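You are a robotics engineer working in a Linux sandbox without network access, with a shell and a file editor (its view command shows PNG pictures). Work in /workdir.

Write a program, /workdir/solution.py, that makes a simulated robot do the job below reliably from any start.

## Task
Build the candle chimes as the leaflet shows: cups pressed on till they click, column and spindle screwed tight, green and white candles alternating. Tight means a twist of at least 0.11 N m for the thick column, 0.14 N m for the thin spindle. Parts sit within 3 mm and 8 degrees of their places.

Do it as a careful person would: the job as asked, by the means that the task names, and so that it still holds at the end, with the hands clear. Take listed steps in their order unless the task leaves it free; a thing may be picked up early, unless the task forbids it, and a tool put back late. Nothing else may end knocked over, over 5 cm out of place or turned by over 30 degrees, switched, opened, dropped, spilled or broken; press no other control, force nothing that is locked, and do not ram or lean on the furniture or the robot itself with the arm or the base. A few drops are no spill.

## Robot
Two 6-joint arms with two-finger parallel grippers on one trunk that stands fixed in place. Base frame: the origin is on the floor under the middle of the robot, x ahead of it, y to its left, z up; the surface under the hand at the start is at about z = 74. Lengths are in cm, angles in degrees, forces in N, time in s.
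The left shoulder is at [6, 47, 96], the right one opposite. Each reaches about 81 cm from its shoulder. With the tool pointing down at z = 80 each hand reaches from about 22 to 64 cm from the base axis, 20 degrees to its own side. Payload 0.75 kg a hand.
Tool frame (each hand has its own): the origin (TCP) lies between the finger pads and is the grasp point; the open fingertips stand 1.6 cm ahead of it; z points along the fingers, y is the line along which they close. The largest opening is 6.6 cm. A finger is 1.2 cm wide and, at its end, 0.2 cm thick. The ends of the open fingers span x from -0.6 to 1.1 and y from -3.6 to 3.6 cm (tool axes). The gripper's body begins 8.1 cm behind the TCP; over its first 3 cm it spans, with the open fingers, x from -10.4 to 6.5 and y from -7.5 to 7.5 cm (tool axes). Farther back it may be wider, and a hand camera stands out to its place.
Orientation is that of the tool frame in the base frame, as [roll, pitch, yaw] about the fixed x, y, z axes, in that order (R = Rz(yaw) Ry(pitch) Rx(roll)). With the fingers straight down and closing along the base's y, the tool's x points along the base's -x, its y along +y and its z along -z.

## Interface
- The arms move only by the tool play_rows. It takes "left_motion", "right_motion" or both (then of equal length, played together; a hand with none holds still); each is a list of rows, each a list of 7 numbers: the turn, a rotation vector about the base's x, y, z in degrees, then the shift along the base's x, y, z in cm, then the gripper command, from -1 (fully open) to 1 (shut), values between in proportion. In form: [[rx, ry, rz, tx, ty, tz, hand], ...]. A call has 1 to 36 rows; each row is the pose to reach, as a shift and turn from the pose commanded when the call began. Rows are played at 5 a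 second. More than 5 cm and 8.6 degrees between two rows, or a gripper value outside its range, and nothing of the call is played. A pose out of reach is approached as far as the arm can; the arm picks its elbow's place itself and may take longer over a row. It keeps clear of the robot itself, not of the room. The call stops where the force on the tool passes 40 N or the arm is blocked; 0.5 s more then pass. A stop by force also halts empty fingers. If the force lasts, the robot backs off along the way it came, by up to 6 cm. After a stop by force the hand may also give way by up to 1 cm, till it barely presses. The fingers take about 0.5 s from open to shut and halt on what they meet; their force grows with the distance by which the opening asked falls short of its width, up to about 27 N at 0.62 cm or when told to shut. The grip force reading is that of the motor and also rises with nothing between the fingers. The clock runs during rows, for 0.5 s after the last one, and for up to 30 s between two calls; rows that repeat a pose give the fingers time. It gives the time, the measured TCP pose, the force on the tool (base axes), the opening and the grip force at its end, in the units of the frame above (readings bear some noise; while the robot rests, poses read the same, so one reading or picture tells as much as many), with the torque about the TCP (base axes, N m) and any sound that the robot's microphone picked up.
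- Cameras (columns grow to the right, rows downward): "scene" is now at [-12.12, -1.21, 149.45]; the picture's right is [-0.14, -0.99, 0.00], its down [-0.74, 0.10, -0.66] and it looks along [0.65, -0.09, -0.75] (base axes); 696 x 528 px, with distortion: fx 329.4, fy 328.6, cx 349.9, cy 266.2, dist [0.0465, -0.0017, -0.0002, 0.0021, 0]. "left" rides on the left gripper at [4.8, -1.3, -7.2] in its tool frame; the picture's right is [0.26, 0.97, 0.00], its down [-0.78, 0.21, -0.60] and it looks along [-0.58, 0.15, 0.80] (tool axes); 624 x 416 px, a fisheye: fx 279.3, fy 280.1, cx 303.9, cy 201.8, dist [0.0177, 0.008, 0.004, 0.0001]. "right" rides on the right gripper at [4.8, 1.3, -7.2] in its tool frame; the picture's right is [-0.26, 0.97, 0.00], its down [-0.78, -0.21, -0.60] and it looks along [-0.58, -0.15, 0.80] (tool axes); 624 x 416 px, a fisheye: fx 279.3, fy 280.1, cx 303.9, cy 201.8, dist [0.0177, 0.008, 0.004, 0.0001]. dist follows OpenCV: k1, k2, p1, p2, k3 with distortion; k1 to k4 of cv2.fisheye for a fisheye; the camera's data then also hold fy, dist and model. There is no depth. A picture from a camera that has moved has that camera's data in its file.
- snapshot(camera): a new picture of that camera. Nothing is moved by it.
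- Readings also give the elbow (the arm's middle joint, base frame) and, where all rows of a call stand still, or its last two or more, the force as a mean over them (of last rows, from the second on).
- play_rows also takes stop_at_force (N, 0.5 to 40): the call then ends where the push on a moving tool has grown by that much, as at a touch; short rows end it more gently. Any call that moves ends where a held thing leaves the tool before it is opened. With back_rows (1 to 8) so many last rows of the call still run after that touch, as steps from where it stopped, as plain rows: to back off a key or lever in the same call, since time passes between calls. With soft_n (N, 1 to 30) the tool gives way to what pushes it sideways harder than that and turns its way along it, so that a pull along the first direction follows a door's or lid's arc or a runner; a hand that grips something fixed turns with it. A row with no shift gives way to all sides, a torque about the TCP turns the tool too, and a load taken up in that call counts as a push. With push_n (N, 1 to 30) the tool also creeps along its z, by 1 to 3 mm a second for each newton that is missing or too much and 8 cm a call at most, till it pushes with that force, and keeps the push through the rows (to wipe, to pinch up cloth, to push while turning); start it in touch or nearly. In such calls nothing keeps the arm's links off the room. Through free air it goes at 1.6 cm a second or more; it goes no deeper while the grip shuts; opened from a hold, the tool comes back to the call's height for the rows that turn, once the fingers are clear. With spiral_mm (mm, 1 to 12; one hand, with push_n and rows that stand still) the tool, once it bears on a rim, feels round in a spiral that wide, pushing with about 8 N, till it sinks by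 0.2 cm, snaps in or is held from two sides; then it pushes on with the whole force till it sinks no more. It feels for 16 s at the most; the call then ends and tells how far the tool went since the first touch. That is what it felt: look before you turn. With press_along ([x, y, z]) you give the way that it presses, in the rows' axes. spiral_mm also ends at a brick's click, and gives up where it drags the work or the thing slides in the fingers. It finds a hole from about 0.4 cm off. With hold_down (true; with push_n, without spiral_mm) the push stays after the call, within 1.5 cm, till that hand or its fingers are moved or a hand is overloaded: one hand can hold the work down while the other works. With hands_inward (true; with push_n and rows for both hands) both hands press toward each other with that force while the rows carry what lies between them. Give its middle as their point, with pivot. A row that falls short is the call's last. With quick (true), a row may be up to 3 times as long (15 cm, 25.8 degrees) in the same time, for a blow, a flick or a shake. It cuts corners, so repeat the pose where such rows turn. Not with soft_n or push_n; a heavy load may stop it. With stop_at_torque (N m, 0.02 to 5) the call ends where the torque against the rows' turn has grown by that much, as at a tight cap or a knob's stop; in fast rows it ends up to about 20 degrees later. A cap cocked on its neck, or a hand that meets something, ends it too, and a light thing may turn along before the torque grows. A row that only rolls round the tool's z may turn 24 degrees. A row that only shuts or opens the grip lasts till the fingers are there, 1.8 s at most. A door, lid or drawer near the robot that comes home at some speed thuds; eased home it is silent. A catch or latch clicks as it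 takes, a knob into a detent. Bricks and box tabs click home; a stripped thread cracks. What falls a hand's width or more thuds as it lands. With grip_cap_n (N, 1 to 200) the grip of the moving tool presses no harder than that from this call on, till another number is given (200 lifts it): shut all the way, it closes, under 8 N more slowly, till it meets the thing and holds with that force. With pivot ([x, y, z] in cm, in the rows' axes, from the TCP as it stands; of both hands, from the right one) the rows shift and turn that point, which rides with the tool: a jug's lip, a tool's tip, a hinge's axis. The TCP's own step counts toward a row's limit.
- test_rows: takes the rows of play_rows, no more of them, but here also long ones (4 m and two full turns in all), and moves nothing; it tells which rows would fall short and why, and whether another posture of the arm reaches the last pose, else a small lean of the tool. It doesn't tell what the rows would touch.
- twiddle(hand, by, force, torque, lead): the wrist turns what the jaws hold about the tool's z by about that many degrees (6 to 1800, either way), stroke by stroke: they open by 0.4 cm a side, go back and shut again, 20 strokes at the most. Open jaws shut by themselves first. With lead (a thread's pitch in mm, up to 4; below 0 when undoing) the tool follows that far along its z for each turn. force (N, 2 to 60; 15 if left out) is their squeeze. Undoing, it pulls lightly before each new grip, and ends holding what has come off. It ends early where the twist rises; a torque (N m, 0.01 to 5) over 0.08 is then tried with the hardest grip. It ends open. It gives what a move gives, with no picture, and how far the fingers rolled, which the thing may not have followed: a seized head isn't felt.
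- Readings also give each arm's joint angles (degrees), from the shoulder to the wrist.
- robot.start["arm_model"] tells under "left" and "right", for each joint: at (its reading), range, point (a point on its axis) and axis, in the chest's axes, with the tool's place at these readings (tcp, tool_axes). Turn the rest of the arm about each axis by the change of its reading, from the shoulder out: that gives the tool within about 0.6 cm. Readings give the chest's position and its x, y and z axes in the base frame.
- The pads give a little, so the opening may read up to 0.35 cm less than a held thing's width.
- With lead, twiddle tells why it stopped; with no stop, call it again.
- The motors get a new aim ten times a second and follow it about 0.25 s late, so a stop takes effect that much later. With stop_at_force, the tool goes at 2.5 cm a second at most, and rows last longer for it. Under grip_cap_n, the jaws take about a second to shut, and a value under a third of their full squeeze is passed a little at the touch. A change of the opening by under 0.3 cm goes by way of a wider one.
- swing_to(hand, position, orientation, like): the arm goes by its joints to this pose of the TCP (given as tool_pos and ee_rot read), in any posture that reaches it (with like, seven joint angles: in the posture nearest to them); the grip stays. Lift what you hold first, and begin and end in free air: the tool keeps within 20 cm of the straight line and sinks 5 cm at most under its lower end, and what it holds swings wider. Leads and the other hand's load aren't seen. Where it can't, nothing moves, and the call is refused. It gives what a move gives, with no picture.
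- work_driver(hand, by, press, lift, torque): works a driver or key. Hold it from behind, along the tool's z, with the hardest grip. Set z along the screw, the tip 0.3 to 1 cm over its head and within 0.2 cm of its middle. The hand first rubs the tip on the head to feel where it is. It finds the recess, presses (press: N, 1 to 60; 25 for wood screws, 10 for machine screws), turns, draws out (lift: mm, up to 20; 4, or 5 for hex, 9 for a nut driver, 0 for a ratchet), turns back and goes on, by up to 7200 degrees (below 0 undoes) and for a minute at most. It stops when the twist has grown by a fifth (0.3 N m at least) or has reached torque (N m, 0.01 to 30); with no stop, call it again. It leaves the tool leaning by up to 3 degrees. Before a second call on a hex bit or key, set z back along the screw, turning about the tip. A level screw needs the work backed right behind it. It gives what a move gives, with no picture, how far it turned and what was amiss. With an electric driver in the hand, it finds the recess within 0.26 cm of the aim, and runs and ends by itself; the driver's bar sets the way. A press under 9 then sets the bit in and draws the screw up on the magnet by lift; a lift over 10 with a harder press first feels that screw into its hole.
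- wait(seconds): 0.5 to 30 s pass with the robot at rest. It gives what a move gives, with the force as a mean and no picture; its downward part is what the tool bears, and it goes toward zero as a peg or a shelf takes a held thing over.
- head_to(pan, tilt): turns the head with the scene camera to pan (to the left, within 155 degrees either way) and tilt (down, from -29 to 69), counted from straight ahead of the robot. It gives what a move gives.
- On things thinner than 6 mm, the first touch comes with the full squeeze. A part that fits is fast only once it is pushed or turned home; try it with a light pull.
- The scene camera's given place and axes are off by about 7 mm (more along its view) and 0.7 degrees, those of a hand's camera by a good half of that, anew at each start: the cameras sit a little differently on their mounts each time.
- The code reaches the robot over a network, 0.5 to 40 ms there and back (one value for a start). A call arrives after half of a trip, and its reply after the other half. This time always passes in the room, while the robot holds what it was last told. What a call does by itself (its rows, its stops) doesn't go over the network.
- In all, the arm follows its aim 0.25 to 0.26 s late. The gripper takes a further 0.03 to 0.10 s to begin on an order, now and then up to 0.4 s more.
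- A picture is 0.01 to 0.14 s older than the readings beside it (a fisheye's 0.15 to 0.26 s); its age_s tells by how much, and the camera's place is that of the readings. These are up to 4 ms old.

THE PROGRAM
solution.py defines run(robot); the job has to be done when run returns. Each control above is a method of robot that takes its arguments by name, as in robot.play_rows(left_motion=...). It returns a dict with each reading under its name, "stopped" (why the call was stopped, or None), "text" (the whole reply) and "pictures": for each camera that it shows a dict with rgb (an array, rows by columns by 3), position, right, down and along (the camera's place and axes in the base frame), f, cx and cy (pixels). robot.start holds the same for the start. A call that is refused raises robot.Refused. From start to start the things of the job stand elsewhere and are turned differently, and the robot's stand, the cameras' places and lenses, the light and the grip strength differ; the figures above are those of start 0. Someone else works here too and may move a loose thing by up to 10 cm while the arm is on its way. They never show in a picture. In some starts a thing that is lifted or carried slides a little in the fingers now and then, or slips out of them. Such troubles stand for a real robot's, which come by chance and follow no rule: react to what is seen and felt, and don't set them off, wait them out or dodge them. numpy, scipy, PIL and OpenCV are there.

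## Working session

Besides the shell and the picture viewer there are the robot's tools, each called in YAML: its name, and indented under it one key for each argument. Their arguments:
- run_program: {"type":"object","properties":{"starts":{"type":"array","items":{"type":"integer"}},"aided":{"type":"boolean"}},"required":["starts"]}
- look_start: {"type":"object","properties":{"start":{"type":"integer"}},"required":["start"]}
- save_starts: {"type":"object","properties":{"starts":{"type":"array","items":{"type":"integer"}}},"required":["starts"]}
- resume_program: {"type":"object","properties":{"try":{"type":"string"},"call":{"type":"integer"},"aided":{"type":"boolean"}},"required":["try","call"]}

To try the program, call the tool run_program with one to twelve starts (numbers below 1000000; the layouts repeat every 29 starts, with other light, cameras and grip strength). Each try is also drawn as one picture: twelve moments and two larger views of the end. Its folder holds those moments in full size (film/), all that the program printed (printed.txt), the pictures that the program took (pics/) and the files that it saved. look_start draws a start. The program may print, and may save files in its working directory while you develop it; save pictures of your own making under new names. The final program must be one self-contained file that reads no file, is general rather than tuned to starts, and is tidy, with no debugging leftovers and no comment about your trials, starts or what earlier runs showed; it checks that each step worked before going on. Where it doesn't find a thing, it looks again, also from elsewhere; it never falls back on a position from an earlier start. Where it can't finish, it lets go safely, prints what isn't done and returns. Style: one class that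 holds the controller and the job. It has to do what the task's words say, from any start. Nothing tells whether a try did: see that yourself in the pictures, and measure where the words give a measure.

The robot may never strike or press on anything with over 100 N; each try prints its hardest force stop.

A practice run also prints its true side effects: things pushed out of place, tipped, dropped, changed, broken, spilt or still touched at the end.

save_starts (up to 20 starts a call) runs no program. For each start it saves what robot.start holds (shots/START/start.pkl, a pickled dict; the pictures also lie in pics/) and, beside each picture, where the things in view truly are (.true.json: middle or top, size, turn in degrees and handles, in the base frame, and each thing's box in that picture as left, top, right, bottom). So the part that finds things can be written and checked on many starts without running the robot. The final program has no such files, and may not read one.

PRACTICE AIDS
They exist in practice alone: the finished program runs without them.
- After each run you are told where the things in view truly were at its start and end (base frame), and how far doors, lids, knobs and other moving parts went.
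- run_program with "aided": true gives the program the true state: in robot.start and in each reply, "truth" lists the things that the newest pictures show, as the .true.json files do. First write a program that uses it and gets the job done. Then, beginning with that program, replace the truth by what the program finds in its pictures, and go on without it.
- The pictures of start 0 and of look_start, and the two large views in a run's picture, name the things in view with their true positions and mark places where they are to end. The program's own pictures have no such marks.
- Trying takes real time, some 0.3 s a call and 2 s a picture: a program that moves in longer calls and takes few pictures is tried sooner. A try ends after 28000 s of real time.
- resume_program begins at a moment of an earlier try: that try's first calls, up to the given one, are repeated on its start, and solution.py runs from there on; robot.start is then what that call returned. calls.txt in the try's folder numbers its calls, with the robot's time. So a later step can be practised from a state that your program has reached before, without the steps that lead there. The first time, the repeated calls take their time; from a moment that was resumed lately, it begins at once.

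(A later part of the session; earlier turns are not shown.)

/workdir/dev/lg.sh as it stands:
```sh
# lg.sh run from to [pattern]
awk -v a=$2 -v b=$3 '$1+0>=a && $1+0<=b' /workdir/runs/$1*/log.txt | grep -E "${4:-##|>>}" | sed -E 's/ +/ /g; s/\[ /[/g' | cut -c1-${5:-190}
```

View /workdir/runs/041_start80/film.png

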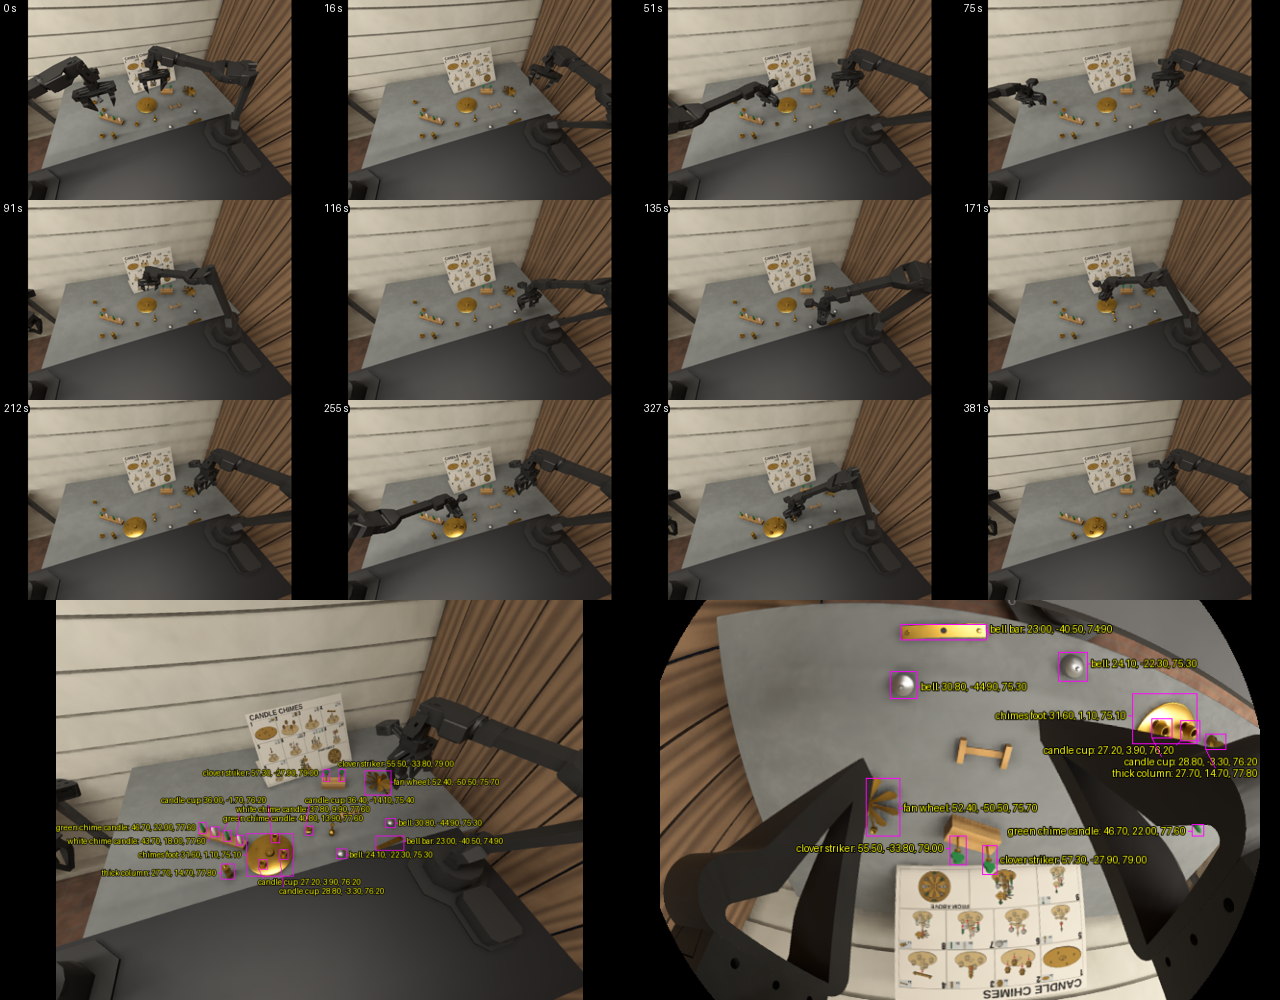

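```bash
cd /workdir; sh dev/lg.sh 041_start53 40 202 '##|>>' 150 | grep -v -E "taken|picked" | head -70; grep -H "left the tool" runs/0{3,4}*/log.txt | cut -c1-130
```

```text
42 ## left [0.33 -0.17 0. ] cup 4 est [47.28 25.83 75.4 ] yaw 0.0 lean 0.0 | true [46.7, 25.8, 75.4] 66.0 0 t=108
42 ## take left foot 1 tilt 30 w 0.53 [46.4 54.51 63.2 -16.82 36.24 30.74] t=108
53 ## take left cup 3 tilt 0 w 2.0 [38.98 26.99 112.51 -0.59 42.2 70.22] t=127
63 ## lower cup 3 on foot 1 t=141
64 >> ['stopped in row 13 (left hand): the held thing left the tool; the commanded pose is now the measured one']
64 ## lose cup 3 est [32.26 9.53 78.9 ] yaw -12.8 lean 0.0 | true [33.3, 8.6, 76.1] 158.0 103 t=145
64 ## SAY Trying again: cup 3 has left the fingers.
71 ## lose cup 3 est [32.29 9.39 76.2 ] yaw -12.7 lean 0.0 | true [33.3, 8.6, 76.1] 158.0 103 t=155
76 ## sight 0s t=170
96 ## sight 1s cup[69. -11.]104 t=230
98 ## take left cup 1 tilt 0 w 2.0 [37.03 42.45 81.93 -0.83 57.26 98.46] t=235
108 ## lower cup 1 on foot 1 t=259
114 ## SAY Trying again: cup 1 or its seat has shifted.
114 ## lower cup 1 on foot 1 t=266
121 >> ['heard: snap']
121 ## lowered True [0. 0.01 -0.01] F [-3.4, 5.1, 25.8] [50.85 34.68 96.7 11.1 47.59 106.49] t=275
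125 ## left [-0. 0. 0.] cup 1 est [32.24 9.37 76.2 ] yaw 78.0 lean 0.1 | true [31.7, 9.3, 76.2] -115.0 0 t=278
125 ## take left cup 4 tilt 0 w 2.0 [27.07 37.6 91.43 -0.92 52.44 103.56] t=278
133 ## lower cup 4 on foot 1 t=289
138 >> ['heard: snap']
138 ## lowered True [-0. -0.04 0.04] F [-15.7, 15.8, 17.8] [49.11 45.88 73.69 -0.35 62.4 98.69] t=298
142 ## left [0. -0. 0.] cup 4 est [39.43 7.86 76.2 ] yaw 78.0 lean 0.0 | true [38.9, 7.8, 76.2] 39.0 0 t=301
142 ## take left cup 2 tilt 0 w 2.0 [28.57 25.78 114.89 -0.66 40.86 104.82] t=301
149 ## lose cup 2 est [38.94 28.94 77.7 ] yaw -0.0 lean 0.1 | true [36.0, 29.8, 75.4] -113.0 93 t=312
149 ## SAY Trying again: cup 2 has left the fingers.
153 ## sight 0s cup[36. 30.]104 t=318
155 ## take left cup 2 tilt -76 w 2.0 [45.14 21.36 139.56 -92.53 26.65 111.19] t=321
165 ## lower cup 2 on [36.95 30. ] t=343
165 ## lowered False [0.55 -0.45 4.11] F [5.3, -6.2, -8.2] [45.72 16.43 139.73 -81.35 27.95 99.43] t=343
165 ## lower cup 2 on [32.95 30. ] t=343
165 ## lowered False [4.55 -0.45 4.11] F [5.3, -6.2, -8.2] [45.72 16.43 139.73 -81.35 27.95 99.43] t=343
165 ## lower cup 2 on [36.95 34. ] t=343
165 ## lowered False [0.55 -4.45 4.11] F [5.3, -6.2, -8.2] [45.72 16.43 139.73 -81.35 27.95 99.43] t=343
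165 ## lower cup 2 on [36.95 26. ] t=343
165 ## lowered False [0.55 3.55 4.11] F [5.3, -6.2, -8.2] [45.72 16.43 139.73 -81.35 27.95 99.43] t=343
165 ## lower cup 2 on [40.95 30. ] t=343
165 ## lowered False [-3.45 -0.45 4.11] F [5.3, -6.2, -8.2] [45.72 16.43 139.73 -81.35 27.95 99.43] t=343
165 ## lower cup 2 on [32.95 34. ] t=343
165 ## lowered False [4.55 -4.45 4.11] F [5.3, -6.2, -8.2] [45.72 16.43 139.73 -81.35 27.95 99.43] t=343
170 ## lose cup 2 est [36.98 30.04 75.7 ] yaw -96.6 lean 27.8 | true [37.1, 29.7, 75.4] -87.0 0 t=355
173 ## sight 0s cup[38. 30.]0 t=362
175 ## take left cup 2 tilt 0 w 2.0 [28.95 24.6 117.29 -0.87 39.7 0.37] t=364
183 ## lower cup 2 on foot 1 t=376
190 >> ['heard: snap']
190 ## lowered True [0.03 0.01 0.03] F [-1.3, 2.0, 15.8] [61.17 45.53 74.22 -0.69 62.03 6.69] t=389
194 ## left [-0. 0. -0.] cup 2 est [30.7 2.16 76.2 ] yaw 78.0 lean 0.2 | true [30.1, 2.1, 76.2] -119.0 0 t=392
194 ## lose cup 3 est [68.57 -10.68 75.57] yaw 39.5 lean 69.1 | true [38.9, 7.8, 76.2] 39.0 0 t=392
197 ## sight 0s cup[69. -12.]66 t=406
199 ## SAY Cannot go on: no hand can bring cup 3 to its seat.
202 ## SAY Not done: cup 3, column 1, bar 1, spindle 1, bell 1, bell 2, candle 1, candle 2, candle 3, candle 4, wheel 1, striker 1, striker 2.
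runs/031_start2/log.txt:152   >> ['stopped in row 1 (left hand): the held thing left the tool; the commanded pose is now the measu
runs/037_start48/log.txt:398   >> ['stopped in row 6 (right hand): the held thing left the tool; the commanded pose is now the mea
runs/038_start31/log.txt:146   >> ['stopped in row 12 (right hand): the held thing left the tool; the commanded pose is now the me
runs/038_start39/log.txt:369   >> ['stopped in row 2 (left hand): the held thing left the tool; the commanded pose is now the meas
runs/040_start53/log.txt:394   >> ['stopped in row 8 (right hand): the held thing left the tool; the commanded pose is now the mea
runs/041_start50/log.txt:113   >> ['stopped in row 9 (left hand): the held thing left the tool; the commanded pose is now the meas
runs/041_start53/log.txt:64   >> ['stopped in row 13 (left hand): the held thing left the tool; the commanded pose is now the meas
runs/041_start80/log.txt:53   >> ['heard: thud', 'stopped in row 17 (right hand): the held thing left the tool; the commanded pose
```

View /workdir/runs/041_start53/film.png

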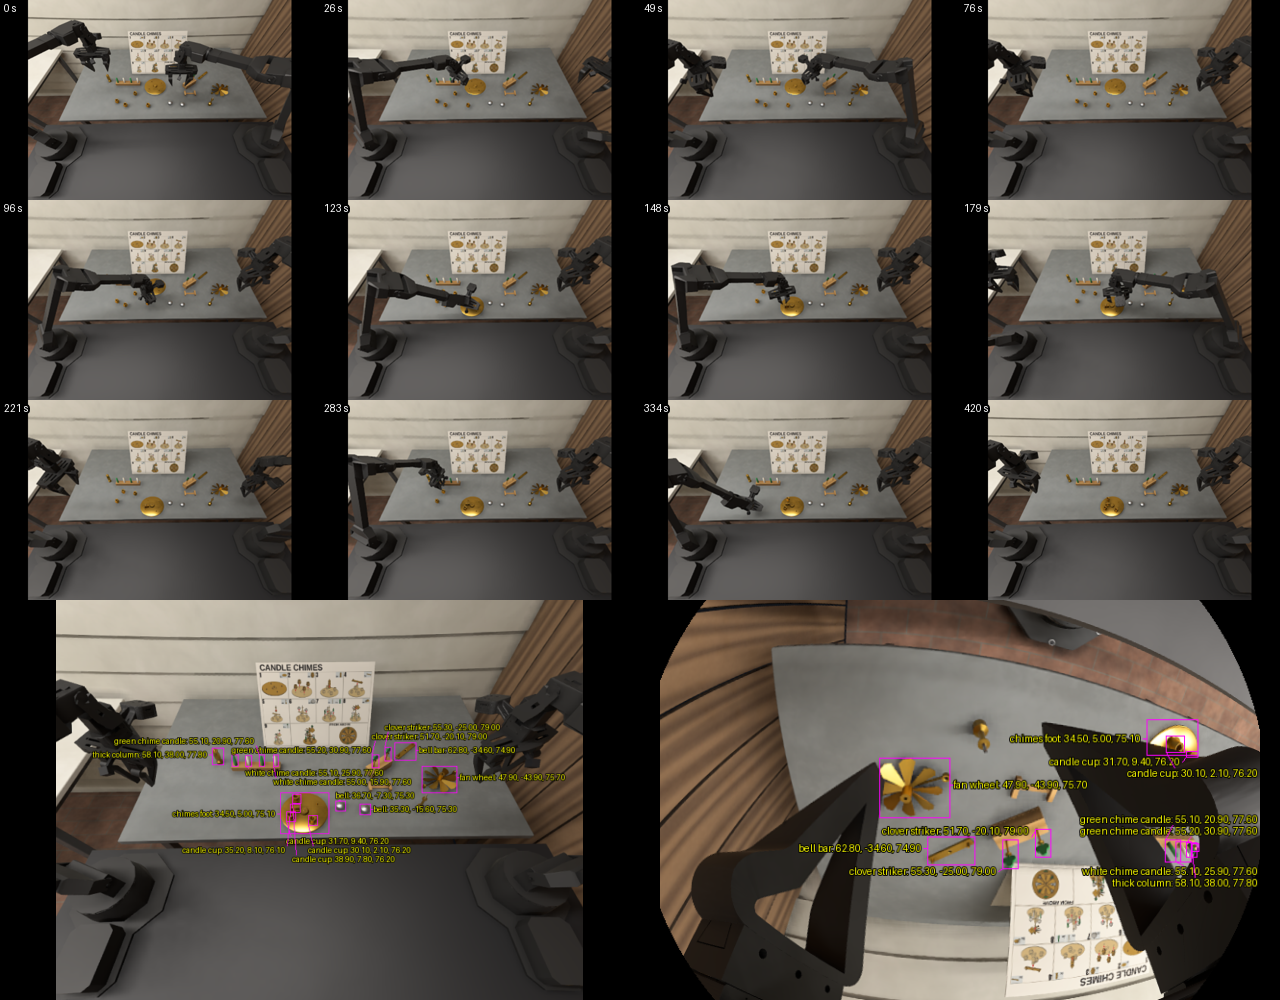

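```bash
cd /workdir; cat src/d_plan.py src/e_find.py
```

```text
    # ---- Choosing grasps and places ----

    def obstacles(self, *but):
        """Points on all that a hand has to keep clear of."""
        plate = [(PLATE_EDGE + 0.5 - x, y, PLATE_TOP + 0.3) for x in (0, 3, 6, 9) for y in range(-60, 61)]
        bases = [carry(arm.shoulder @ spin(EZ, yaw), [6, 0, z]) for arm in self.arms
                 for yaw in range(-90, 91, 30) for z in range(-10, 7, 2)]
        things = [thing for thing in self.kit if (thing.found or self.riders(thing)) and thing not in but]
        return np.r_[plate, bases, self.cloud(*things)]

    def strain(self, arm, tool):
        """How awkward a pose is for the arm's joints; infinite if it is out of reach."""
        joints = self.joints_for(arm, tool)
        margins = np.minimum(joints - JOINT_LOW, JOINT_HIGH - joints)
        if margins.min() < 0 or np.linalg.norm((tool - arm.shoulder)[:2, 3]) < 15:
            return np.inf
        return (max(0, 66 - joints[2]) / 20) ** 2 + max(0, 1 - margins.min() / 8) + (joints[3] / 90) ** 2

    def clearance(self, arm, tool, opening, points):
        links = link_poses(arm.side, self.joints_for(arm, tool))
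        elbow, wrist = (carry(arm.shoulder, links[k][:3, 3]) for k in (2, 4))
        return min(box_distance(hand_boxes(opening), tool, points), line_distance(elbow, wrist, points) - 5)

    def effort(self, arm, tool, opening, rise, points):
        """How hard it is to come down to a pose from rise cm above it; infinite if impossible."""
        body, tips = carry(tool, BODY_CORNERS), fingertips(tool, opening)[:, 2].min()
        if (tips < TABLE - 0.2 or body[:, 2].min() < TABLE + 0.9
                or body[:, 0].max() > max(62, tool[0, 3] + 6) or body[:, 1].min() < min(-58, tool[1, 3] - 8)):
            return np.inf
        strain = max(self.strain(arm, tool), 0.5 * self.strain(arm, raised(tool, rise)))
        if strain == np.inf:
            return strain
        gap = min(self.clearance(arm, raised(tool, lift), opening, points[points[:, 2] > tips + 0.1])
                  for lift in (0, 2.5))
        return strain + (max(0, 1.4 - gap) / 0.6) ** 2 if gap > 0.15 else np.inf

    @staticmethod
    def grasps(thing, tilts=(-30, -15, 0, 10, 20, 30, 40, 47, 54), twists=(0,)):
        """All ways to hold a thing, with the tool's pose in the thing's axes."""
        # Unless the fingers are tilted, the camera sees a slender part end-on and cannot tell its lean.
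        slender = thing.kind in ("candle", "striker")
        for grip in thing.handles:
            for yaw, twist, tilt in itertools.product(grip.yaws, twists, tilts):
                slant = np.radians(abs(tilt))
                rise = 0.4 * np.cos(slant) + 0.5 * np.sin(slant) + max(0, slant - 1.2)
                point = (grip.offset, 0, grip.height + rise)
                pinch = PINCH - 0.17 * EX * (thing.torque > 0 and tilt == 0 and not grip.penalty)
                penalty = grip.penalty + (tilt / 45) ** 2 + 0.3 * (tilt < 0)
                yield SimpleNamespace(pose=downward(point, yaw + twist, tilt) @ inverse(pose(pinch)),
                                      penalty=penalty + slender * np.clip((20 - tilt) / 14, 0, 2.5),
                                      width=grip.width, tilt=tilt)

    def detour(self, arm, tool):
        """A small cost for bringing an arm out and for turning its wrist to a pose."""
        return 0.3 * (arm.parked > 0) + abs(self.joints_for(arm, tool)[5] - arm.aim[5]) / 900

    def picks(self, thing):
        """The possible ways to take a thing from where it is, as (effort, arm, grasp)."""
        place, top = self.where(thing), self.cloud(thing)[:, 2].max()
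        points, result = off_axis(place, self.obstacles(thing)), []
        tilts = range(-112, 113, 4) if self.is_lying(thing) else range(-41, 55, 6)
        for grasps in (self.grasps(thing), self.grasps(thing, tilts, (-5, 0, 5))):
            for grasp, arm in itertools.product(grasps, self.arms):
                tool = place @ grasp.pose
                if abs(tool[2, 1]) < 0.35 and tool[2, 2] < -0.5:
                    effort = self.effort(arm, tool, grasp.width + 1.6, top + 4 - tool[2, 3], points)
                    effort += 2 * abs(tool[2, 1])
                    if effort < np.inf:
                        result.append((effort + grasp.penalty + self.detour(arm, tool), arm, grasp))
            result.sort(key=lambda way: way[0])
            if result and result[0][0] < 3:
                break
        return result

    def best_turn(self, arm, grasp, seat, points, memory):
        """The least effort of bringing a thing onto a seat, and the turn about the seat for it."""
        place, options = self.where(seat), []
        points = off_axis(place, points)
        for turn, penalty in seat.turns.items():
            tool = place @ spin(EZ, turn) @ grasp.pose
            key = (arm.side, grasp.width, *np.round(tool[:3].ravel(), 2))
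            if key not in memory:
                memory[key] = self.effort(arm, tool, grasp.width + 0.9, seat.entry + 2, points)
                if memory[key] < np.inf:
                    memory[key] += self.detour(arm, tool)
            options.append((memory[key] + penalty, turn))
        return min(options)

    @staticmethod
    def is_firm(thing, grasp, seat):
        """A grip on a thin pin will do for moving a part over the table, but not for mounting it."""
        return not seat.parent or grasp.width > 0.7 * thing.handles[0].width

    def best_way(self, thing, picks, seat):
        """The best of these picks for bringing a thing onto a seat, as (effort, arm, grasp)."""
        points, memory, best = self.obstacles(thing), {}, (np.inf, None, None)
        for effort, arm, grasp in picks:
            effort += (grasp.tilt / 35) ** 2
            if abs(grasp.tilt) <= seat.tilt and effort < best[0] and self.is_firm(thing, grasp, seat):
                effort += 1.5 * self.best_turn(arm, grasp, seat, points, memory)[0]
                if effort < best[0]:
                    best = (effort, arm, grasp)
        return best

    def table_seats(self, thing, arms, next_arm):
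        """Free places on the table, with penalties, where these arms may leave a thing for the next."""
        points = self.cloud(*[item for item in self.things if item is not thing])[:, :2]
        radius, foot, options = thing.shape.bounds[1, 0], self.where(self.foot)[:3, 3], []
        work_place = foot if self.work_place is None else self.work_place
        for x in np.arange(max(27, self.table[0, 0] + 2 + radius), 54, 2):
            for y in range(-44, 41, 2):
                spot = np.array([x, y, TABLE])
                gap = min(np.linalg.norm(points - spot[:2], axis=1).min(),
                          line_distance(foot, work_place, spot[None]) - FOOT_RADIUS - 0.5) - radius
                if gap > 2:
                    first = min(self.span(arm, spot) for arm in arms)
                    options.append(((max(0, first - 56) / 7) ** 2 + (max(0, 6 - gap) / 3) ** 2
                                    + (max(0, self.span(next_arm, spot) - 48 - thing.tilt / 6) / 4) ** 2
                                    + np.linalg.norm(spot - self.middle(thing)) / 40, spot))
        chosen = []
        for penalty, spot in sorted(options, key=lambda option: option[0]):
            if len(chosen) < 6 and all(np.linalg.norm(spot - other) > 3.9 and penalty < least + 6
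                                       for least, other in chosen):
                chosen.append((penalty, spot))
        return [(penalty, self.new_seat(thing.kind, None, spot)) for penalty, spot in chosen]

    def laying_pose(self, arm, thing, seats):
        """Where to let go of a thing so that it falls upright, or else lies where it can be set up.

        That is easiest with its top pointing 60 degrees past the arm, on either side.
        """
        points, rolls, options = self.obstacles(thing), stable_rolls(thing.shape), []
        steady = 0.8 * heading((thing.shape.cloud[:, 2].mean(), thing.shape.bounds[1, 1]))
        for (rank, seat), turn, tilt in itertools.product(enumerate(seats), range(0, 360, 30), range(-56, 57, 4)):
            away = unit((seat.local - arm.shoulder)[:2, 3])
            tool = downward(np.zeros(3), heading(away) + turn * (-1) ** thing.relays, tilt)
            place = tool @ thing.local
            falls = lean(place) > steady or thing.kind == "striker"
            roll = min(rolls[1:], key=lambda roll: abs(roll - lean(place))) if falls else 0
            if not falls or turn % 180 == 60:
                lowest = min(lowest_point(thing.shape, place), fingertips(tool, 3)[:, 2].min())
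                tool = seat.local @ pose([*-carry(place, thing.shape.middle)[:2], 0.1 - lowest]) @ tool
                cost = abs(roll - lean(place)) / 5 + falls * (6 + roll / 20 + 3 * place[:2, 2] @ away) + rank / 4
                options.append((cost + self.effort(arm, tool, self.opening(arm) + 1.6, 4, points), tool))
        cost, tool = min(options, key=lambda option: option[0], default=(np.inf, None))
        if cost == np.inf:
            raise LookupError(f"there is no place to put {thing.name} down")
        return tool

    @staticmethod
    def span(arm, point):
        return np.linalg.norm(point[:2] - arm.shoulder[:2, 3])

    def in_the_way(self, spot):
        """The things that the foot would meet if it slid to a spot."""
        start = self.where(self.foot)[:2, 3]
        start = start + 2.5 * unit(spot[:2] - start)
        return [thing for thing in self.things if thing is not self.foot and thing.parent is None
                and line_distance(start, spot[:2], self.cloud(thing)[:, :2]) < FOOT_RADIUS + (1.5 if thing.entry else 0.7)]

    def choose_work_place(self):
        """Where both arms reach the foot best, without too much clearing of its way there."""
        def cost(spot, blocking):
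            left, right = (self.span(arm, spot) for arm in self.arms)
            return ((max(0, min(left, right) - 52.5) / 1.6) ** 2 + (max(0, left - 52) / 3.5) ** 2
                    + (max(0, right - 54) / 4.5) ** 2 + sum(0.7 if thing.entry else np.inf for thing in blocking))

        here = self.where(self.foot)[:3, 3]
        nearest = max(30.5, self.table[0, 0] + FOOT_RADIUS - 0.5)
        spots = [np.array([x, y, TABLE]) for x in np.arange(nearest, 48, 1.5) for y in np.arange(-18, 19, 1.5)]
        options = [(cost(spot, self.in_the_way(spot)) + 0.8 + np.linalg.norm(spot - here) / 40, spot) for spot in spots]
        return min([(cost(here, []) + max(0, 29 - here[0]), here)] + options, key=lambda option: option[0])[1]

    # ---- Finding things ----

    def lose(self, thing):
        self.attach(thing, None, self.where(thing), np.zeros(6))
        thing.found, thing.sure, thing.tight, thing.seat = False, False, False, None

    def attitudes(self, thing, step):
        """The yaws and rolls that a loose thing may have; once the work is under way it may lie."""
        may_lie = self.surveyed and thing.entry and thing.parent is None
        return [(yaw, roll) for roll in (stable_rolls(thing.shape) if may_lie else [0])
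                for yaw in range(0, 360 if roll % 180 else max(thing.period, 1), step)]

    def sight(self, view):
        """Looks for the missing things in those parts of a picture that nothing known explains."""
        def cover(solid, place):
            return 1 - cv2.dilate(silhouette(view, solid, place), np.ones((3, 3)))

        def strayed(place, sort):
            return self.surveyed * min(0.3, np.linalg.norm((place - wanted[sort].local)[:2, 3]) / 100)

        def is_bell(place):
            spread = np.diag([0.5, 0.5, 0.1, 0.7, 0.7, 0.15]) ** 2
            fit = fit_shape(view, SHAPES["bell"], place, spread, self.screens(view))
            return fit and fit.score > 0.27 and fit.edges.share > 0.4 and is_steel(view, fit)

        sorts = {(thing.kind, thing.material): thing for thing in self.kit
                 if not thing.found and (self.surveyed or thing.kind not in ("candle", "striker"))}
        if not sorts:
            return
        seen = ((MAP_POINTS[..., :2] > self.table[0] - [10 * (self.table[0, 0] < 25), 0])
                & (MAP_POINTS[..., :2] < self.table[1])).all(2) * cover(SHAPES["plate"], np.eye(4))
        for solid, place in self.screens(view):
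            seen = seen * cover(solid, place)
        maps = table_maps(view, seen)
        seen = maps["seen"]
        hits = [(0, place, sort) for sort, thing in sorts.items() for place in sightings(
            view, thing.shape, maps[thing.material], seen, self.attitudes(thing, 12))]
        # Any shadow looks like steel on the map, so a hand's camera has to make out a bell's outline too.
        hits = [hit for hit in hits if hit[2][0] != "bell" or not view.arm or is_bell(hit[1])]
        while True:
            wanted = {(thing.kind, thing.material): thing for thing in self.kit if not thing.found}
            hits = [(*overlap(view, SHAPES[sort[0]], place, maps[sort[1]], seen, 3), sort)
                    for _, place, sort in hits if sort in wanted]
            hits = [(match, place, sort) for match, place, sort in hits if match > 0.5 and not any(
                kind == sort[0] and np.linalg.norm(carry(place, SHAPES[kind].middle) - spot) < 2
                for kind, spot in self.mirages)]
            if not hits:
                return
            match, place, sort = max(hits, key=lambda hit: (hit[0] > 0.6, hit[0] - strayed(*hit[1:])))
            if match < 0.6:
                return
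            self.note(view, wanted[sort], place)
            seen = seen * cover(SHAPES[sort[0]], place)
            if wanted[sort].holds and not self.surveyed:
                self.stock(view, wanted[sort], maps["green"])
                for thing in self.things:
                    seen = seen * cover(thing.shape, self.where(thing))

    def note(self, view, thing, place):
        """Enters a newly sighted thing, whose place is as uncertain as the camera's."""
        def seen_at(errors):
            camera = self.camera_pose(view, errors)
            ray = camera[:3, :3] @ carry(inverse(view.pose), middle)
            return pose(camera[:3, 3] + ray * (middle[2] - camera[2, 3]) / ray[2])

        if self.riders(thing):
            change = turn_of(thing.local @ inverse(place))[2]
            place = place @ spin(EZ, thing.period * round(change / thing.period) if thing.period else change)
        middle, propped = carry(place, thing.shape.middle), thing.kind == "bar" or lean(place) > 1
        self.attach(thing, None, raised(place, 0.5 * (thing.kind == "bar")),
                    [8 * propped, 8 * propped, 6 * (propped or thing.period > 0), 0.5, 0.5, 0.01 + 0.5 * propped])
        self.tie(thing, self.sensitivity(seen_at, view.slots, middle))
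        thing.found, thing.sighted = True, middle

    def stock(self, view, holder, green):
        """Expects a part in each socket of a holder, the green ones where the picture is greenest."""
        kind, offsets = holder.holds
        places = [self.where(holder) @ pose((x, 0, 0.5)) for x in offsets]
        places.sort(key=lambda place: -(green * silhouette(view, SHAPES[kind], place)).sum())
        parts = sorted((thing for thing in self.kit if thing.kind == kind), key=lambda thing: thing.material)
        for thing, place in zip(parts, places):
            self.attach(thing, holder, place, [1, 1, 6 * (thing.period > 0), 0.1, 0.1, 0.04])
            thing.found, thing.sighted = True, self.middle(thing)

    def examine(self, view, thing):
        """Tries all attitudes that a thing may have and keeps the one that explains most edges."""
        def merit(fit, place):
            extent = (fit.weight / max(other.weight for other, _ in fits)) ** (1 if thing.parent else 0.5)
            turn = np.linalg.norm(turn_of(place @ inverse(now))) / fit.edges.share
            return ((fit.score - 0.3) * extent - 0.003 * fit.surprise - 0.03 * (lean(place) > 30)
                    - turn / (2500 if thing.sure or thing.parent else 9000))

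        now = self.where(thing)
        if thing.parent in self.arms:
            pinch = self.where(thing.parent) @ pose(PINCH)
            axes = [EY, thing.local[:3, 2]] if thing.kind == "bar" else [EY]
            places = [pinch @ spin(axis, turn) @ inverse(pinch) @ now
                      for axis in axes for turn in range(-80, 81, 16)]
        elif thing.parent or self.riders(thing):
            places = [now @ spin(EZ, turn - thing.period / 2) for turn in range(0, thing.period, 9)]
        else:
            height = max(0, lowest_point(thing.shape, now) - TABLE) * (thing.kind == "bar")
            places = [raised(resting(thing.shape, self.middle(thing), *attitude), height)
                      for attitude in self.attitudes(thing, 10)]
        if len(places) < 2:
            return
        solid, others = self.with_riders(view, thing)
        fits = [(self.match(view, thing, solid, place, others, 1), place) for place in [now, *places]]
        fits = [(fit, place) for fit, place in fits if fit and fit.good]
        best = max(fits, key=lambda pair: merit(*pair), default=None)
        if best and merit(*best) > 0:
            thing.local = inverse(self.where(thing.parent)) @ best[1]

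    def observe(self, arm, reach=24, target=None):
        """Looks with a hand's camera and brings what is near up to date; names what it has seen."""
        def distance(thing):
            return np.linalg.norm(self.middle(thing) - view.pose[:3, 3])

        def rank(thing):
            doubt = 1 + 2 * (thing is not self.foot) + 2 * (thing.turned or not thing.sure)
            return doubt * distance(thing) / thing.shape.radius

        view = self.look(arm)
        view.seen = [thing for thing in sorted(self.things, key=rank)
                     if distance(thing) < reach + thing.shape.radius and self.check(
                         view, thing, thing is target or distance(thing) < 26 + 2 * thing.shape.radius)]
        if not self.surveyed:
            self.sight(view)
        return view

    def check(self, view, thing, close):
        """Tells whether a view shows a thing where it should be; a plain view settles any doubt."""
        edges = outline(view, thing.shape, self.where(thing), self.screens(view, thing))
        enough = 0.25 if thing.seat else 0.6
        plain = close and edges is not None and edges.share > enough
        if not edges or not (thing.sure or plain or thing is self.foot):
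            return False
        if thing.turned or not thing.sure:
            self.examine(view, thing)
        fit = self.track(view, thing)
        if not fit or not fit.good:
            if plain and thing.seat and thing.parent.period:
                self.loosen(thing.parent, [0, 0, 1.5, 0, 0, 0])
            elif plain and not thing.seat and thing.parent not in self.arms:
                thing.sure = False
            return False
        plain = plain and fit.edges.share > enough / 2 and lowest_point(thing.shape, fit.pose) > TABLE - 0.8
        if plain and thing.kind == "candle":
            plain = fit.score > 0.44
            if plain and not thing.seat:
                thing.material = wax_colour(view, fit) or thing.material
        elif plain and thing.kind == "bell" and not thing.parent:
            others = self.cloud(*[item for item in self.things if item is not thing]) - self.middle(thing)
            plain = is_steel(view, fit) and np.linalg.norm(others, axis=1).min(initial=9) > 1.2
        thing.sure = thing.sure or plain
        if plain and not thing.parent:
            self.ground(thing)
        thing.turned = thing.turned and fit.edges.share < 0.25
        return True

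    def viewpoint(self, arm, point, turns=(0, -60, 60, -120, 120)):
        """What it costs an arm to see a point well with its camera, and the pose for that."""
        offset, points, options = point - arm.shoulder[:3, 3], self.obstacles(), []
        for back, height, turn in itertools.product((6, 12, 20, 30), (88, 93, 99), turns):
            yaw = heading(offset) + turn
            tool = downward((*(point - back * spin(EZ, yaw)[:3, 0])[:2], height), yaw, 15 * (back > 10))
            if self.clearance(arm, tool, FULL_OPENING, points) > 2.5 and tool[0, 3] < 56 and tool[1, 3] > -54:
                distance = np.linalg.norm(carry(tool, arm.mount[:3, 3]) - point)
                cost = self.strain(arm, tool) + distance / 8 + (distance > 28) + abs(turn) / 200
                options.append((cost + 0.3 * (arm.parked > 0), arm, tool))
        return min(options, key=lambda option: option[0], default=(np.inf, arm, None))

    def visit(self, point, turns=(0, -60, 60, -120, 120), target=None):
        """Looks at a point with the free hand that gets the best view of it."""
        cost, arm, tool = min((self.viewpoint(arm, point, turns) for arm in self.arms if not self.load(arm)),
                              key=lambda way: way[0])
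        if cost == np.inf:
            return None
        arm.opening = FULL_OPENING
        self.travel(arm, tool)
        return self.observe(arm, 38, target)

    def search_views(self, thing):
        """Views in which to look for a thing: where it was, from the head, then all over the table."""
        if self.surveyed:
            yield self.visit(self.middle(thing))
        for arm in self.arms:
            self.park(arm, 49)
        yield self.look()
        for x, turns in ((24, (-120, 120)), (44, (-60, 60)), (62, (0,))):
            for y in (0, 20, 40, -20, -40, -58):
                yield self.visit(np.array([x, y, TABLE]), turns)

    def suppose(self, thing):
        """A part that was lost over a free seat or socket is first looked for in there."""
        sockets = [self.new_seat(holder.holds[0], holder, (x, 0, 0.5))
                   for holder in self.things if holder.holds for x in holder.holds[1]]
        for seat in self.seats + sockets:
            local = self.offset(thing, seat)
            taken = any(np.linalg.norm(self.offset(item, seat)[:3, 3]) < 1
                        for item in self.things if item.kind == seat.kind)
            if self.suits(thing, seat) and np.linalg.norm(local[:2, 3]) < 1.5 and not taken:
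                self.attach(thing, seat.parent, self.where(seat) @ spin(EZ, heading(local[:2, 0])),
                            [2, 2, 8 * (thing.period > 0), 0.1, 0.1, 0.3])
                thing.found, thing.sighted = True, np.zeros(3)
                thing.seat = None if seat.parent.holds or thing.kind == "cup" else seat

    def find(self, thing):
        """Looks for a thing, from more and more places, until a hand has seen it closely."""
        views, last_place, self.mirages = filter(None, self.search_views(thing)), self.where(thing), []
        if self.surveyed and not thing.found:
            self.suppose(thing)
        while not thing.sure:
            if thing.found:
                for turns in ((0, -60, 60, -120, 120), (-35, 35, -95, 95)):
                    if not thing.sure:
                        self.visit(self.middle(thing), turns, thing)
                if not thing.sure:
                    self.mirages.append((thing.kind, thing.sighted))
                    self.lose(thing)
                    thing.local = last_place
            else:
                view = next(views, None)
                if view is None:
                    raise LookupError(f"{thing.name} is nowhere to be seen")
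                self.sight(view)

    def find_all(self):
        """Makes sure of everything, beginning near the hand that is out."""
        while doubtful := [thing for thing in self.kit if not thing.sure and thing.kind != "rest"]:
            hand = self.where(min(self.arms, key=lambda arm: arm.parked))[:3, 3]
            self.find(min(doubtful, key=lambda thing: (
                (thing not in self.things) * (1 + thing.found), np.linalg.norm(self.middle(thing) - hand))))

    def survey(self):
        """Finds everything on the table and calibrates the arms on it."""
        for arm in self.arms:
            self.park(arm, 49)
        view = self.look()
        self.table = table_top(table_maps(view, 1)["bare"])
        self.sight(view)
        if not self.foot.found:
            self.find(self.foot)
        for arm in sorted(self.arms, key=lambda arm: arm.side * self.middle(self.foot)[1]):
            for turns in ((0,), (30, 60), (-30, -60)):
                cost, _, tool = self.viewpoint(arm, self.middle(self.foot), turns)
                if cost < np.inf:
                    self.travel(arm, tool)
                    view = self.observe(arm, 40)
            self.track_fingers(view)
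        self.find_all()
        self.surveyed = True
        return True
```

```bash
cd /workdir; sed -n 1,330p src/a_head.py
```

```text
"""Builds the candle chimes with two arms.

Every part has a shape model that is fitted to the edges in the pictures. One Kalman filter holds
the poses of the parts together with the errors of the arms and cameras, so each look also
calibrates the robot. Lengths are in cm and angles in degrees; a pose is a 4 x 4 matrix.
"""
import itertools
from types import SimpleNamespace

import cv2
import numpy as np

TABLE = 74.0
EX, EY, EZ = np.eye(3)

# The arms.
UPPER_ARM, FOREARM, HAND = np.array([5.95, 0.0, 30.0]), 30.0, 19.975
JOINT_LOW = np.array([-120.0, -60.0, 26.0, -100.0, 12.0, -168.0])
JOINT_HIGH = np.array([120.0, 68.0, 160.0, 100.0, 121.0, 168.0])
FULL_OPENING, PINCH, WRIST_FRICTION = 6.6, np.array([0.3, 0.0, 1.2]), 0.06
# Sections of a finger in tool axes: z, least and greatest x, least and greatest y from its pad.
FINGER = np.array([[-8.1, -1.7, 2.0, 0.7, 2.5], [-6.2, -1.7, 1.95, 0.7, 2.53],
                   [-5.4, -1.65, 2.77, 0.62, 2.51], [-4.75, -1.6, 2.68, 0.57, 2.51],
                   [-4.0, -1.55, 1.95, 0.51, 2.44], [-0.85, -0.92, 1.32, 0.22, 1.08],
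                   [1.48, -0.16, 0.83, 0.0, 0.12]])
# Opposite corners of boxes round the rail, camera, motor, bracket and wrist, in tool axes.
BODY = np.array([[[-1.9, -7.5, -10.4], [1.9, 7.5, -7.4]], [[2.0, -2.6, -9.6], [6.5, 2.6, -7.0]],
                 [[-3.8, -2.3, -14.0], [2.8, 2.3, -9.0]], [[-10.6, -2.4, -13.8], [-3.8, 2.4, -9.8]],
                 [[-4.0, -4.0, -24.0], [4.0, 4.0, -13.3]]])
PLATE_EDGE, PLATE_TOP = 18.3, 83.3

# The chimes.
FOOT_RADIUS, PEG_RADIUS, PIN_RADIUS, EYELET_RADIUS = 8.0, 5.22, 4.5, 6.83
BAR_LEAD, TIGHT = 3, 0.24
ALL_ROUND = range(0, 360, 15)


def handle(height, width, yaws=ALL_ROUND, offset=0.0, penalty=0.0):
    """A place for the fingertips on a part: how high, how far along its x, and from which sides."""
    return SimpleNamespace(**locals())


def part(material, count=1, period=0, handles=(), entry=0.0, push=0.2, tilt=55, torque=0.0, holds=()):
    """A kind of thing.

    It looks the same after a turn by period (0: it is round). It meets its seat entry cm above
    home, is aimed push cm below it with the hand tilted by tilt at most, and is screwed on with
    torque. A holder has sockets for another kind at the places along its x that holds lists.
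    """
    return SimpleNamespace(**locals())


PARTS = {
    "foot": part("brass", period=90, handles=[handle(1.45, 0.53)]),
    "cup": part("brass", 4, handles=[handle(1.5, 2.0)], entry=0.8, push=0.9, tilt=20),
    "column": part("brass", entry=0.8, push=0.0, tilt=0, torque=0.11, handles=[
        handle(2.8, 2.05), handle(6.3, 0.55, penalty=6.0)]),
    "bar": part("brass", period=180, entry=1.4, handles=[
        handle(0.05, 1.77, (0, 180)), *[handle(0.05, 1.77, (0, 180), x, 1.0) for x in (-2, 2)],
        *[handle(0.7, 0.53, ALL_ROUND, x, 5.0) for x in (-PIN_RADIUS, PIN_RADIUS)]]),
    "spindle": part("brass", entry=0.8, push=0.0, tilt=0, torque=0.14, handles=[
        handle(0.55, 2.05), handle(6.6, 0.48, penalty=4.0)]),
    "bell": part("steel", 2, handles=[handle(0.03, 3.25)], entry=1.2),
    "candle": part("wax", 4, handles=[handle(4.6, 1.08)], entry=1.5, push=0.1),
    "wheel": part("brass", period=180, handles=[handle(1.8, 1.7)], entry=2.2),
    "striker": part("striker", 2, period=180, entry=6.15, push=0.0, handles=[
        handle(7.1, 0.46, (0, 180)), handle(7.0, 2.4, (90, 270), penalty=9.0)]),
    "rack": part("wood", period=180, holds=("candle", (-7.5, -2.5, 2.5, 7.5))),
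    "block": part("wood", period=180, holds=("striker", (-3.05, 3.05))),
    "rest": part("wood", period=180),
}


def unit(v):
    return v / np.maximum(np.linalg.norm(v, axis=-1, keepdims=True), 1e-9)


def pose(shift=(0, 0, 0), turn=(0, 0, 0)):
    """The pose with this origin and this rotation vector."""
    matrix = np.eye(4)
    matrix[:3, :3] = cv2.Rodrigues(np.radians(np.asarray(turn, float)))[0]
    matrix[:3, 3] = shift
    return matrix


def spin(axis, angle):
    return pose(turn=axis * angle)


def turn_of(matrix):
    return np.degrees(cv2.Rodrigues(matrix[:3, :3].copy())[0].ravel())


def inverse(matrix):
    result = np.eye(4)
    result[:3, :3] = matrix[:3, :3].T
    result[:3, 3] = -matrix[:3, 3] @ matrix[:3, :3]
    return result


def carry(matrix, points):
    return points @ matrix[:3, :3].T + matrix[:3, 3]


def nudged(matrix, twist):
    """Turns a pose about its own origin by twist[:3] and shifts it by twist[3:]."""
    result = pose(turn=twist[:3]) @ matrix
    result[:3, 3] = matrix[:3, 3] + twist[3:]
    return result


def twist_between(start, end):
    return np.r_[turn_of(end @ inverse(start)), end[:3, 3] - start[:3, 3]]


def lever(offset):
    """Turns a twist about a point into the same twist about another, so far from it."""
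    matrix = np.eye(6)
    matrix[3:, :3] = np.radians(np.cross(np.eye(3), offset).T)
    return matrix


def raised(matrix, height):
    return pose(EZ * height) @ matrix


def heading(vector):
    return np.degrees(np.arctan2(vector[1], vector[0]))


def lean(matrix):
    return np.degrees(np.arccos(np.clip(matrix[2, 2], -1, 1)))


def downward(point, yaw, tilt=0.0):
    """A tool pose with the fingers down, the camera facing yaw, and the fingers tilted that way."""
    return pose(point, EZ * yaw) @ spin(EY, 180 - tilt)


def hand_boxes(opening):
    """Boxes round both fingers together, and round the hand's body with a margin."""
    levels = np.array([-5.4, -4.0, -2.4, -1.0, 0.0, 0.8, 1.6])
    low, high, _, back = (np.interp(levels[:-1], FINGER[:, 0], row) for row in FINGER.T[1:])
    levels[0] = FINGER[0, 0]
    fingers = np.stack([np.c_[low, -back - opening / 2, levels[:-1]],
                        np.c_[high, back + opening / 2, levels[1:]]], 1)
    return np.r_[fingers, BODY + [[-0.6], [0.6]]]


def corners_of(boxes):
    return np.array([corner for low, high in boxes for corner in itertools.product(*zip(low, high))])


BODY_CORNERS = corners_of(BODY)


def fingertips(tool, opening):
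    return carry(tool, corners_of([[[-0.16, -opening / 2, 1.6], [0.83, opening / 2, 1.6]]]))


def box_distance(boxes, place, points):
    """The least distance between points and boxes that ride on a pose."""
    local = carry(inverse(place), points)
    local = local[((local > boxes[:, 0].min(0) - 4) & (local < boxes[:, 1].max(0) + 4)).all(1)]
    gaps = np.maximum(boxes[:, :1] - local, local - boxes[:, 1:]).clip(0)
    return np.sqrt(np.einsum("ijk,ijk->ij", gaps, gaps).min(initial=16))


def line_distance(start, end, points):
    """The least distance between points and a stretch of a line."""
    way = end - start
    along = np.clip((points - start) @ way / (way @ way + 1e-9), 0, 1)
    return np.linalg.norm(points - start - along[:, None] * way, axis=1).min(initial=99)


def off_axis(place, points):
    """Leaves out the points of a pin that runs through a part at this pose."""
    return points[np.linalg.norm(carry(inverse(place), points)[:, :2], axis=1) > 0.65]


def link_poses(side, joints):
    """Poses of the six joints and of the tool from the shoulder; side is 1 for the right arm."""
    axes = (EZ * side, EY, EY, EZ * side, EY, EZ * side)
    links = (EZ * 0, EZ * 0, UPPER_ARM, EZ * 20, EZ * (FOREARM - 20), EZ * 10.5)
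    poses = [np.eye(4)]
    for axis, link, angle in zip(axes, links, joints):
        poses.append(poses[-1] @ pose(link, axis * angle))
    return poses[1:] + [poses[-1] @ pose(EZ * (HAND - 10.5))]


def solve_joints(side, tool):
    """Joint angles, elbow up, for a tool pose from the shoulder; stretched if it is too far."""
    wrist = tool[:3, 3] - HAND * tool[:3, 2]
    span, upper = np.linalg.norm(wrist), np.linalg.norm(UPPER_ARM)
    slope = heading((wrist[2], np.hypot(*wrist[:2])))
    cosines = [(upper ** 2 + span ** 2 - FOREARM ** 2) / (2 * upper * span),
               (FOREARM ** 2 + span ** 2 - upper ** 2) / (2 * FOREARM * span)]
    above, below = np.degrees(np.arccos(np.clip(cosines, -1, 1)))
    above += heading(UPPER_ARM[::-2])
    rest = spin(EY, -slope - below) @ spin(EZ, -heading(wrist)) @ tool
    return np.array([side * heading(wrist), slope - above, above + below,
                     side * heading(rest[:2, 2]), lean(rest),
                     side * heading((-rest[2, 0], rest[2, 1]))])


def weight_torques(joints):
    """Roughly what the arm's own weight puts on each joint, in N m."""
    _, shoulder, elbow, roll, wrist, _ = np.radians(joints)
    slope = shoulder + elbow
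    hand = 0.7 * (np.sin(slope) * np.cos(wrist) + np.cos(slope) * np.cos(roll) * np.sin(wrist))
    forearm = hand + 3.53 * np.sin(slope)
    return np.array([0, forearm + 6.18 * np.sin(shoulder + 0.196), forearm, 0, hand, 0])


def loft(rings, step=0.22):
    """A solid through rings of corners: points along its edges, and its convex slices."""
    rings = np.array(rings, float)
    nexts, corners = np.roll(rings, -1, 1), rings.shape[1]
    faces = unit(np.cross(nexts[1:] - rings[:-1], rings[1:] - nexts[:-1]))
    start, end, face_a, face_b = (np.concatenate(pair).reshape(-1, 3) for pair in (
        (rings[1:-1], rings[:-1]), (nexts[1:-1], rings[1:]),
        (faces[:-1], faces), (faces[1:], np.roll(faces, 1, 1))))
    count = np.maximum(1, np.round(np.linalg.norm(end - start, axis=1) / step)).astype(int)
    edge = np.repeat(np.arange(len(start)), count)
    along = ((end - start) / count[:, None])[edge]
    place = np.arange(len(edge)) - (np.cumsum(count) - count)[edge] + 0.5
    middles = rings.mean(1)
    axis = unit(np.cross(rings - middles[:, None], nexts - middles[:, None]).sum((0, 1)))
    sides, slices = np.arange(16) * corners // 16, []
    rising = np.flatnonzero(np.diff(middles @ axis) > 0.01)
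    for k in rising:
        normals = faces[k, sides]
        depth = (normals * (rings[k, sides] - middles[k])).sum(1) * (0.975 if corners > 4 else 1)
        slices.append(np.r_[np.c_[normals, normals @ middles[k] + depth - 0.03],
                            [[*axis, axis @ middles[k + 1] - 0.005],
                             [*-axis, -axis @ middles[k] - 0.005]]])
    return dict(points=start[edge] + along * place[:, None], along=along, face_a=face_a[edge],
                face_b=face_b[edge], slices=np.float32(slices).reshape(-1, 18, 4),
                corners=np.concatenate([rings[rising + k][:, sides] for k in (0, 1)], 1))


def lathe(profile, place=np.eye(4), corners=32, step=0.22):
    """A turned solid from (radius, height) pairs."""
    angle = np.arange(corners) * 2 * np.pi / corners
    return loft([carry(place, np.c_[r * np.cos(angle), r * np.sin(angle), np.full(corners, z)])
                 for r, z in profile], step)


def rod(radius, low, high, place, step=0.22):
    return lathe([(0, low), (radius, low), (radius, high), (0, high)], place, 16, step)


def prism(sections, place=np.eye(4), step=0.22):
    """A solid through rectangles (z, least x, greatest x, least y, greatest y)."""
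    rings = np.array([[[a, c, z], [b, c, z], [b, d, z], [a, d, z]] for z, a, b, c, d in sections])
    caps = np.repeat(rings.mean(1, keepdims=True), 4, 1)
    return loft(carry(place, np.r_[caps[:1], rings, caps[-1:]]), step)


def box(length, width, height, place=np.eye(4), step=0.4):
    return prism([(z, -length / 2, length / 2, -width / 2, width / 2) for z in (0, height)],
                 place, step)


def shape(*solids, contrast=5.0):
    """Joins solids; contrast is the change of colour per pixel that makes an edge half clear."""
    result = SimpleNamespace(**{key: np.concatenate([s[key] for s in solids]) for key in solids[0]})
    result.contrast = contrast
    points = result.points
    result.crease = (result.face_a * result.face_b).sum(1) < 0.89
    result.bounds = np.array([points.min(0), points.max(0)])
    result.middle = result.bounds.mean(0)
    result.radius = np.linalg.norm(points - result.middle, axis=1).max()
    result.cloud = points[np.unique(np.round(points / 0.6), axis=0, return_index=True)[1]]
    return result


def placed(solid, place):
    """A shape moved to a pose, as a solid that can be joined to others."""
    turn = place[:3, :3].T
    normals = solid.slices[..., :3] @ turn
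    slices = np.dstack([normals, solid.slices[..., 3] + normals @ place[:3, 3]])
    return dict(points=carry(place, solid.points), corners=carry(place, solid.corners),
                along=solid.along @ turn, face_a=solid.face_a @ turn, face_b=solid.face_b @ turn,
                slices=np.float32(slices))


def stable_rolls(solid):
    """The angles about its x axis at which a shape can rest on the table."""
    heights = [-carry(spin(EX, roll), solid.points - solid.middle)[:, 2].min()
               for roll in range(-2, 184, 2)]
    return [2 * k for k in range(91) if heights[k + 1] < min(heights[k], heights[k + 2])]


SHAPES = {
    "foot": shape(
        lathe([(0, 0), (8, 0), (8, 0.52), (7.8, 0.75), (1.6, 0.78)], corners=96, step=0.9),
        lathe([(1.7, 0.78), (1.6, 0.78), (1.22, 1.38), (0.27, 1.38), (0.27, 2.2), (0, 2.2)]),
        *[lathe([(0.24, 0.78), (0.24, 1.54), (0, 1.54)], spin(EZ, a) @ pose(EX * PEG_RADIUS), 16)
          for a in range(45, 360, 90)]),
    "cup": shape(lathe([(0, 0), (0.92, 0), (0.92, 0.72), (1.45, 1.18), (1.45, 1.28), (1.07, 1.28),
                        (1.08, 2.8), (0.79, 2.8), (0.62, 2.6)])),
    "column": shape(lathe([(0, 0), (1.13, 0), (1.13, 1.06), (0.66, 1.69), (1.05, 2.5),
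                           (1.05, 4.53), (0.61, 5.67), (1.1, 5.88), (1.1, 6.2), (0.29, 6.2),
                           (0.29, 7.45), (0.12, 7.6), (0, 7.6)])),
    "bar": shape(
        box(10.8, 1.79, 0.58, step=0.22), lathe([(0.6, 0.58), (0.38, 0.58), (0.38, 0)], corners=16),
        *[lathe([(0.5, 0.58), (0.27, 0.58), (0.27, 1.8), (0, 1.8)], pose(EX * x), 16)
          for x in (-PIN_RADIUS, PIN_RADIUS)]),
    "spindle": shape(lathe([(0, 0), (1.09, 0), (1.09, 1.98), (0.38, 2.6), (0.38, 6.1), (0.8, 6.1),
                            (0.8, 6.4), (0.25, 6.4), (0.25, 8.38), (0, 8.6)])),
    "bell": shape(lathe([(0, 0), (1.71, 0), (1.71, 0.85), (1.46, 1.48), (0.86, 1.96), (0.24, 2.14),
                         (0.34, 2.38), (0.19, 2.68), (0, 2.68)]), contrast=2.7),
    "candle": shape(lathe([(0, 0), (0.59, 0), (0.59, 5.6), (0.21, 6.2), (0, 6.2)])),
    "wheel": shape(
        lathe([(0, 0), (0.88, 0), (0.88, 3.4), (0.27, 3.4), (0.27, 3)]),
        rod(0.19, -6.2, 6.2, pose(EZ * 0.23, EY * 90), 0.4),
        *[lathe([(0, 0.03), (0.68, 0.03), (0.68, 0.89), (0.38, 0.89), (0.2, 0.7)], pose(EX * x), 16)
          for x in (-EYELET_RADIUS, EYELET_RADIUS)],
        *[prism([(z, -0.04, 0.04, -y, y) for z, y in ((0.7, 0.25), (5.13, 1.4), (5.85, 0.59))],
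                pose(EZ * 0.77, EZ * (22.5 + a)) @ spin(EX, 22.2) @ spin(EY, 90), 0.4)
          for a in range(0, 360, 45)]),
    "striker": shape(
        lathe([(0, 0), (0.18, 0), (0.18, 6.15), (0.59, 6.15), (0.59, 6.38), (0.18, 6.38),
               (0.18, 7.6)], corners=16),
        *[rod(0.61, -0.26, 0.26, pose((x, 0, z), EX * 90))
          for x, z in ((-0.62, 7.54), (0.62, 7.54), (0, 8.43))]),
    "rack": shape(box(18.2, 3.2, 1.87)),
    "block": shape(box(10.0, 4.0, 3.45)),
    "rest": shape(box(6.0, 1.0, 0.4), *[box(1.0, 4.0, 1.2, pose(EX * x)) for x in (-3.5, 3.5)]),
```

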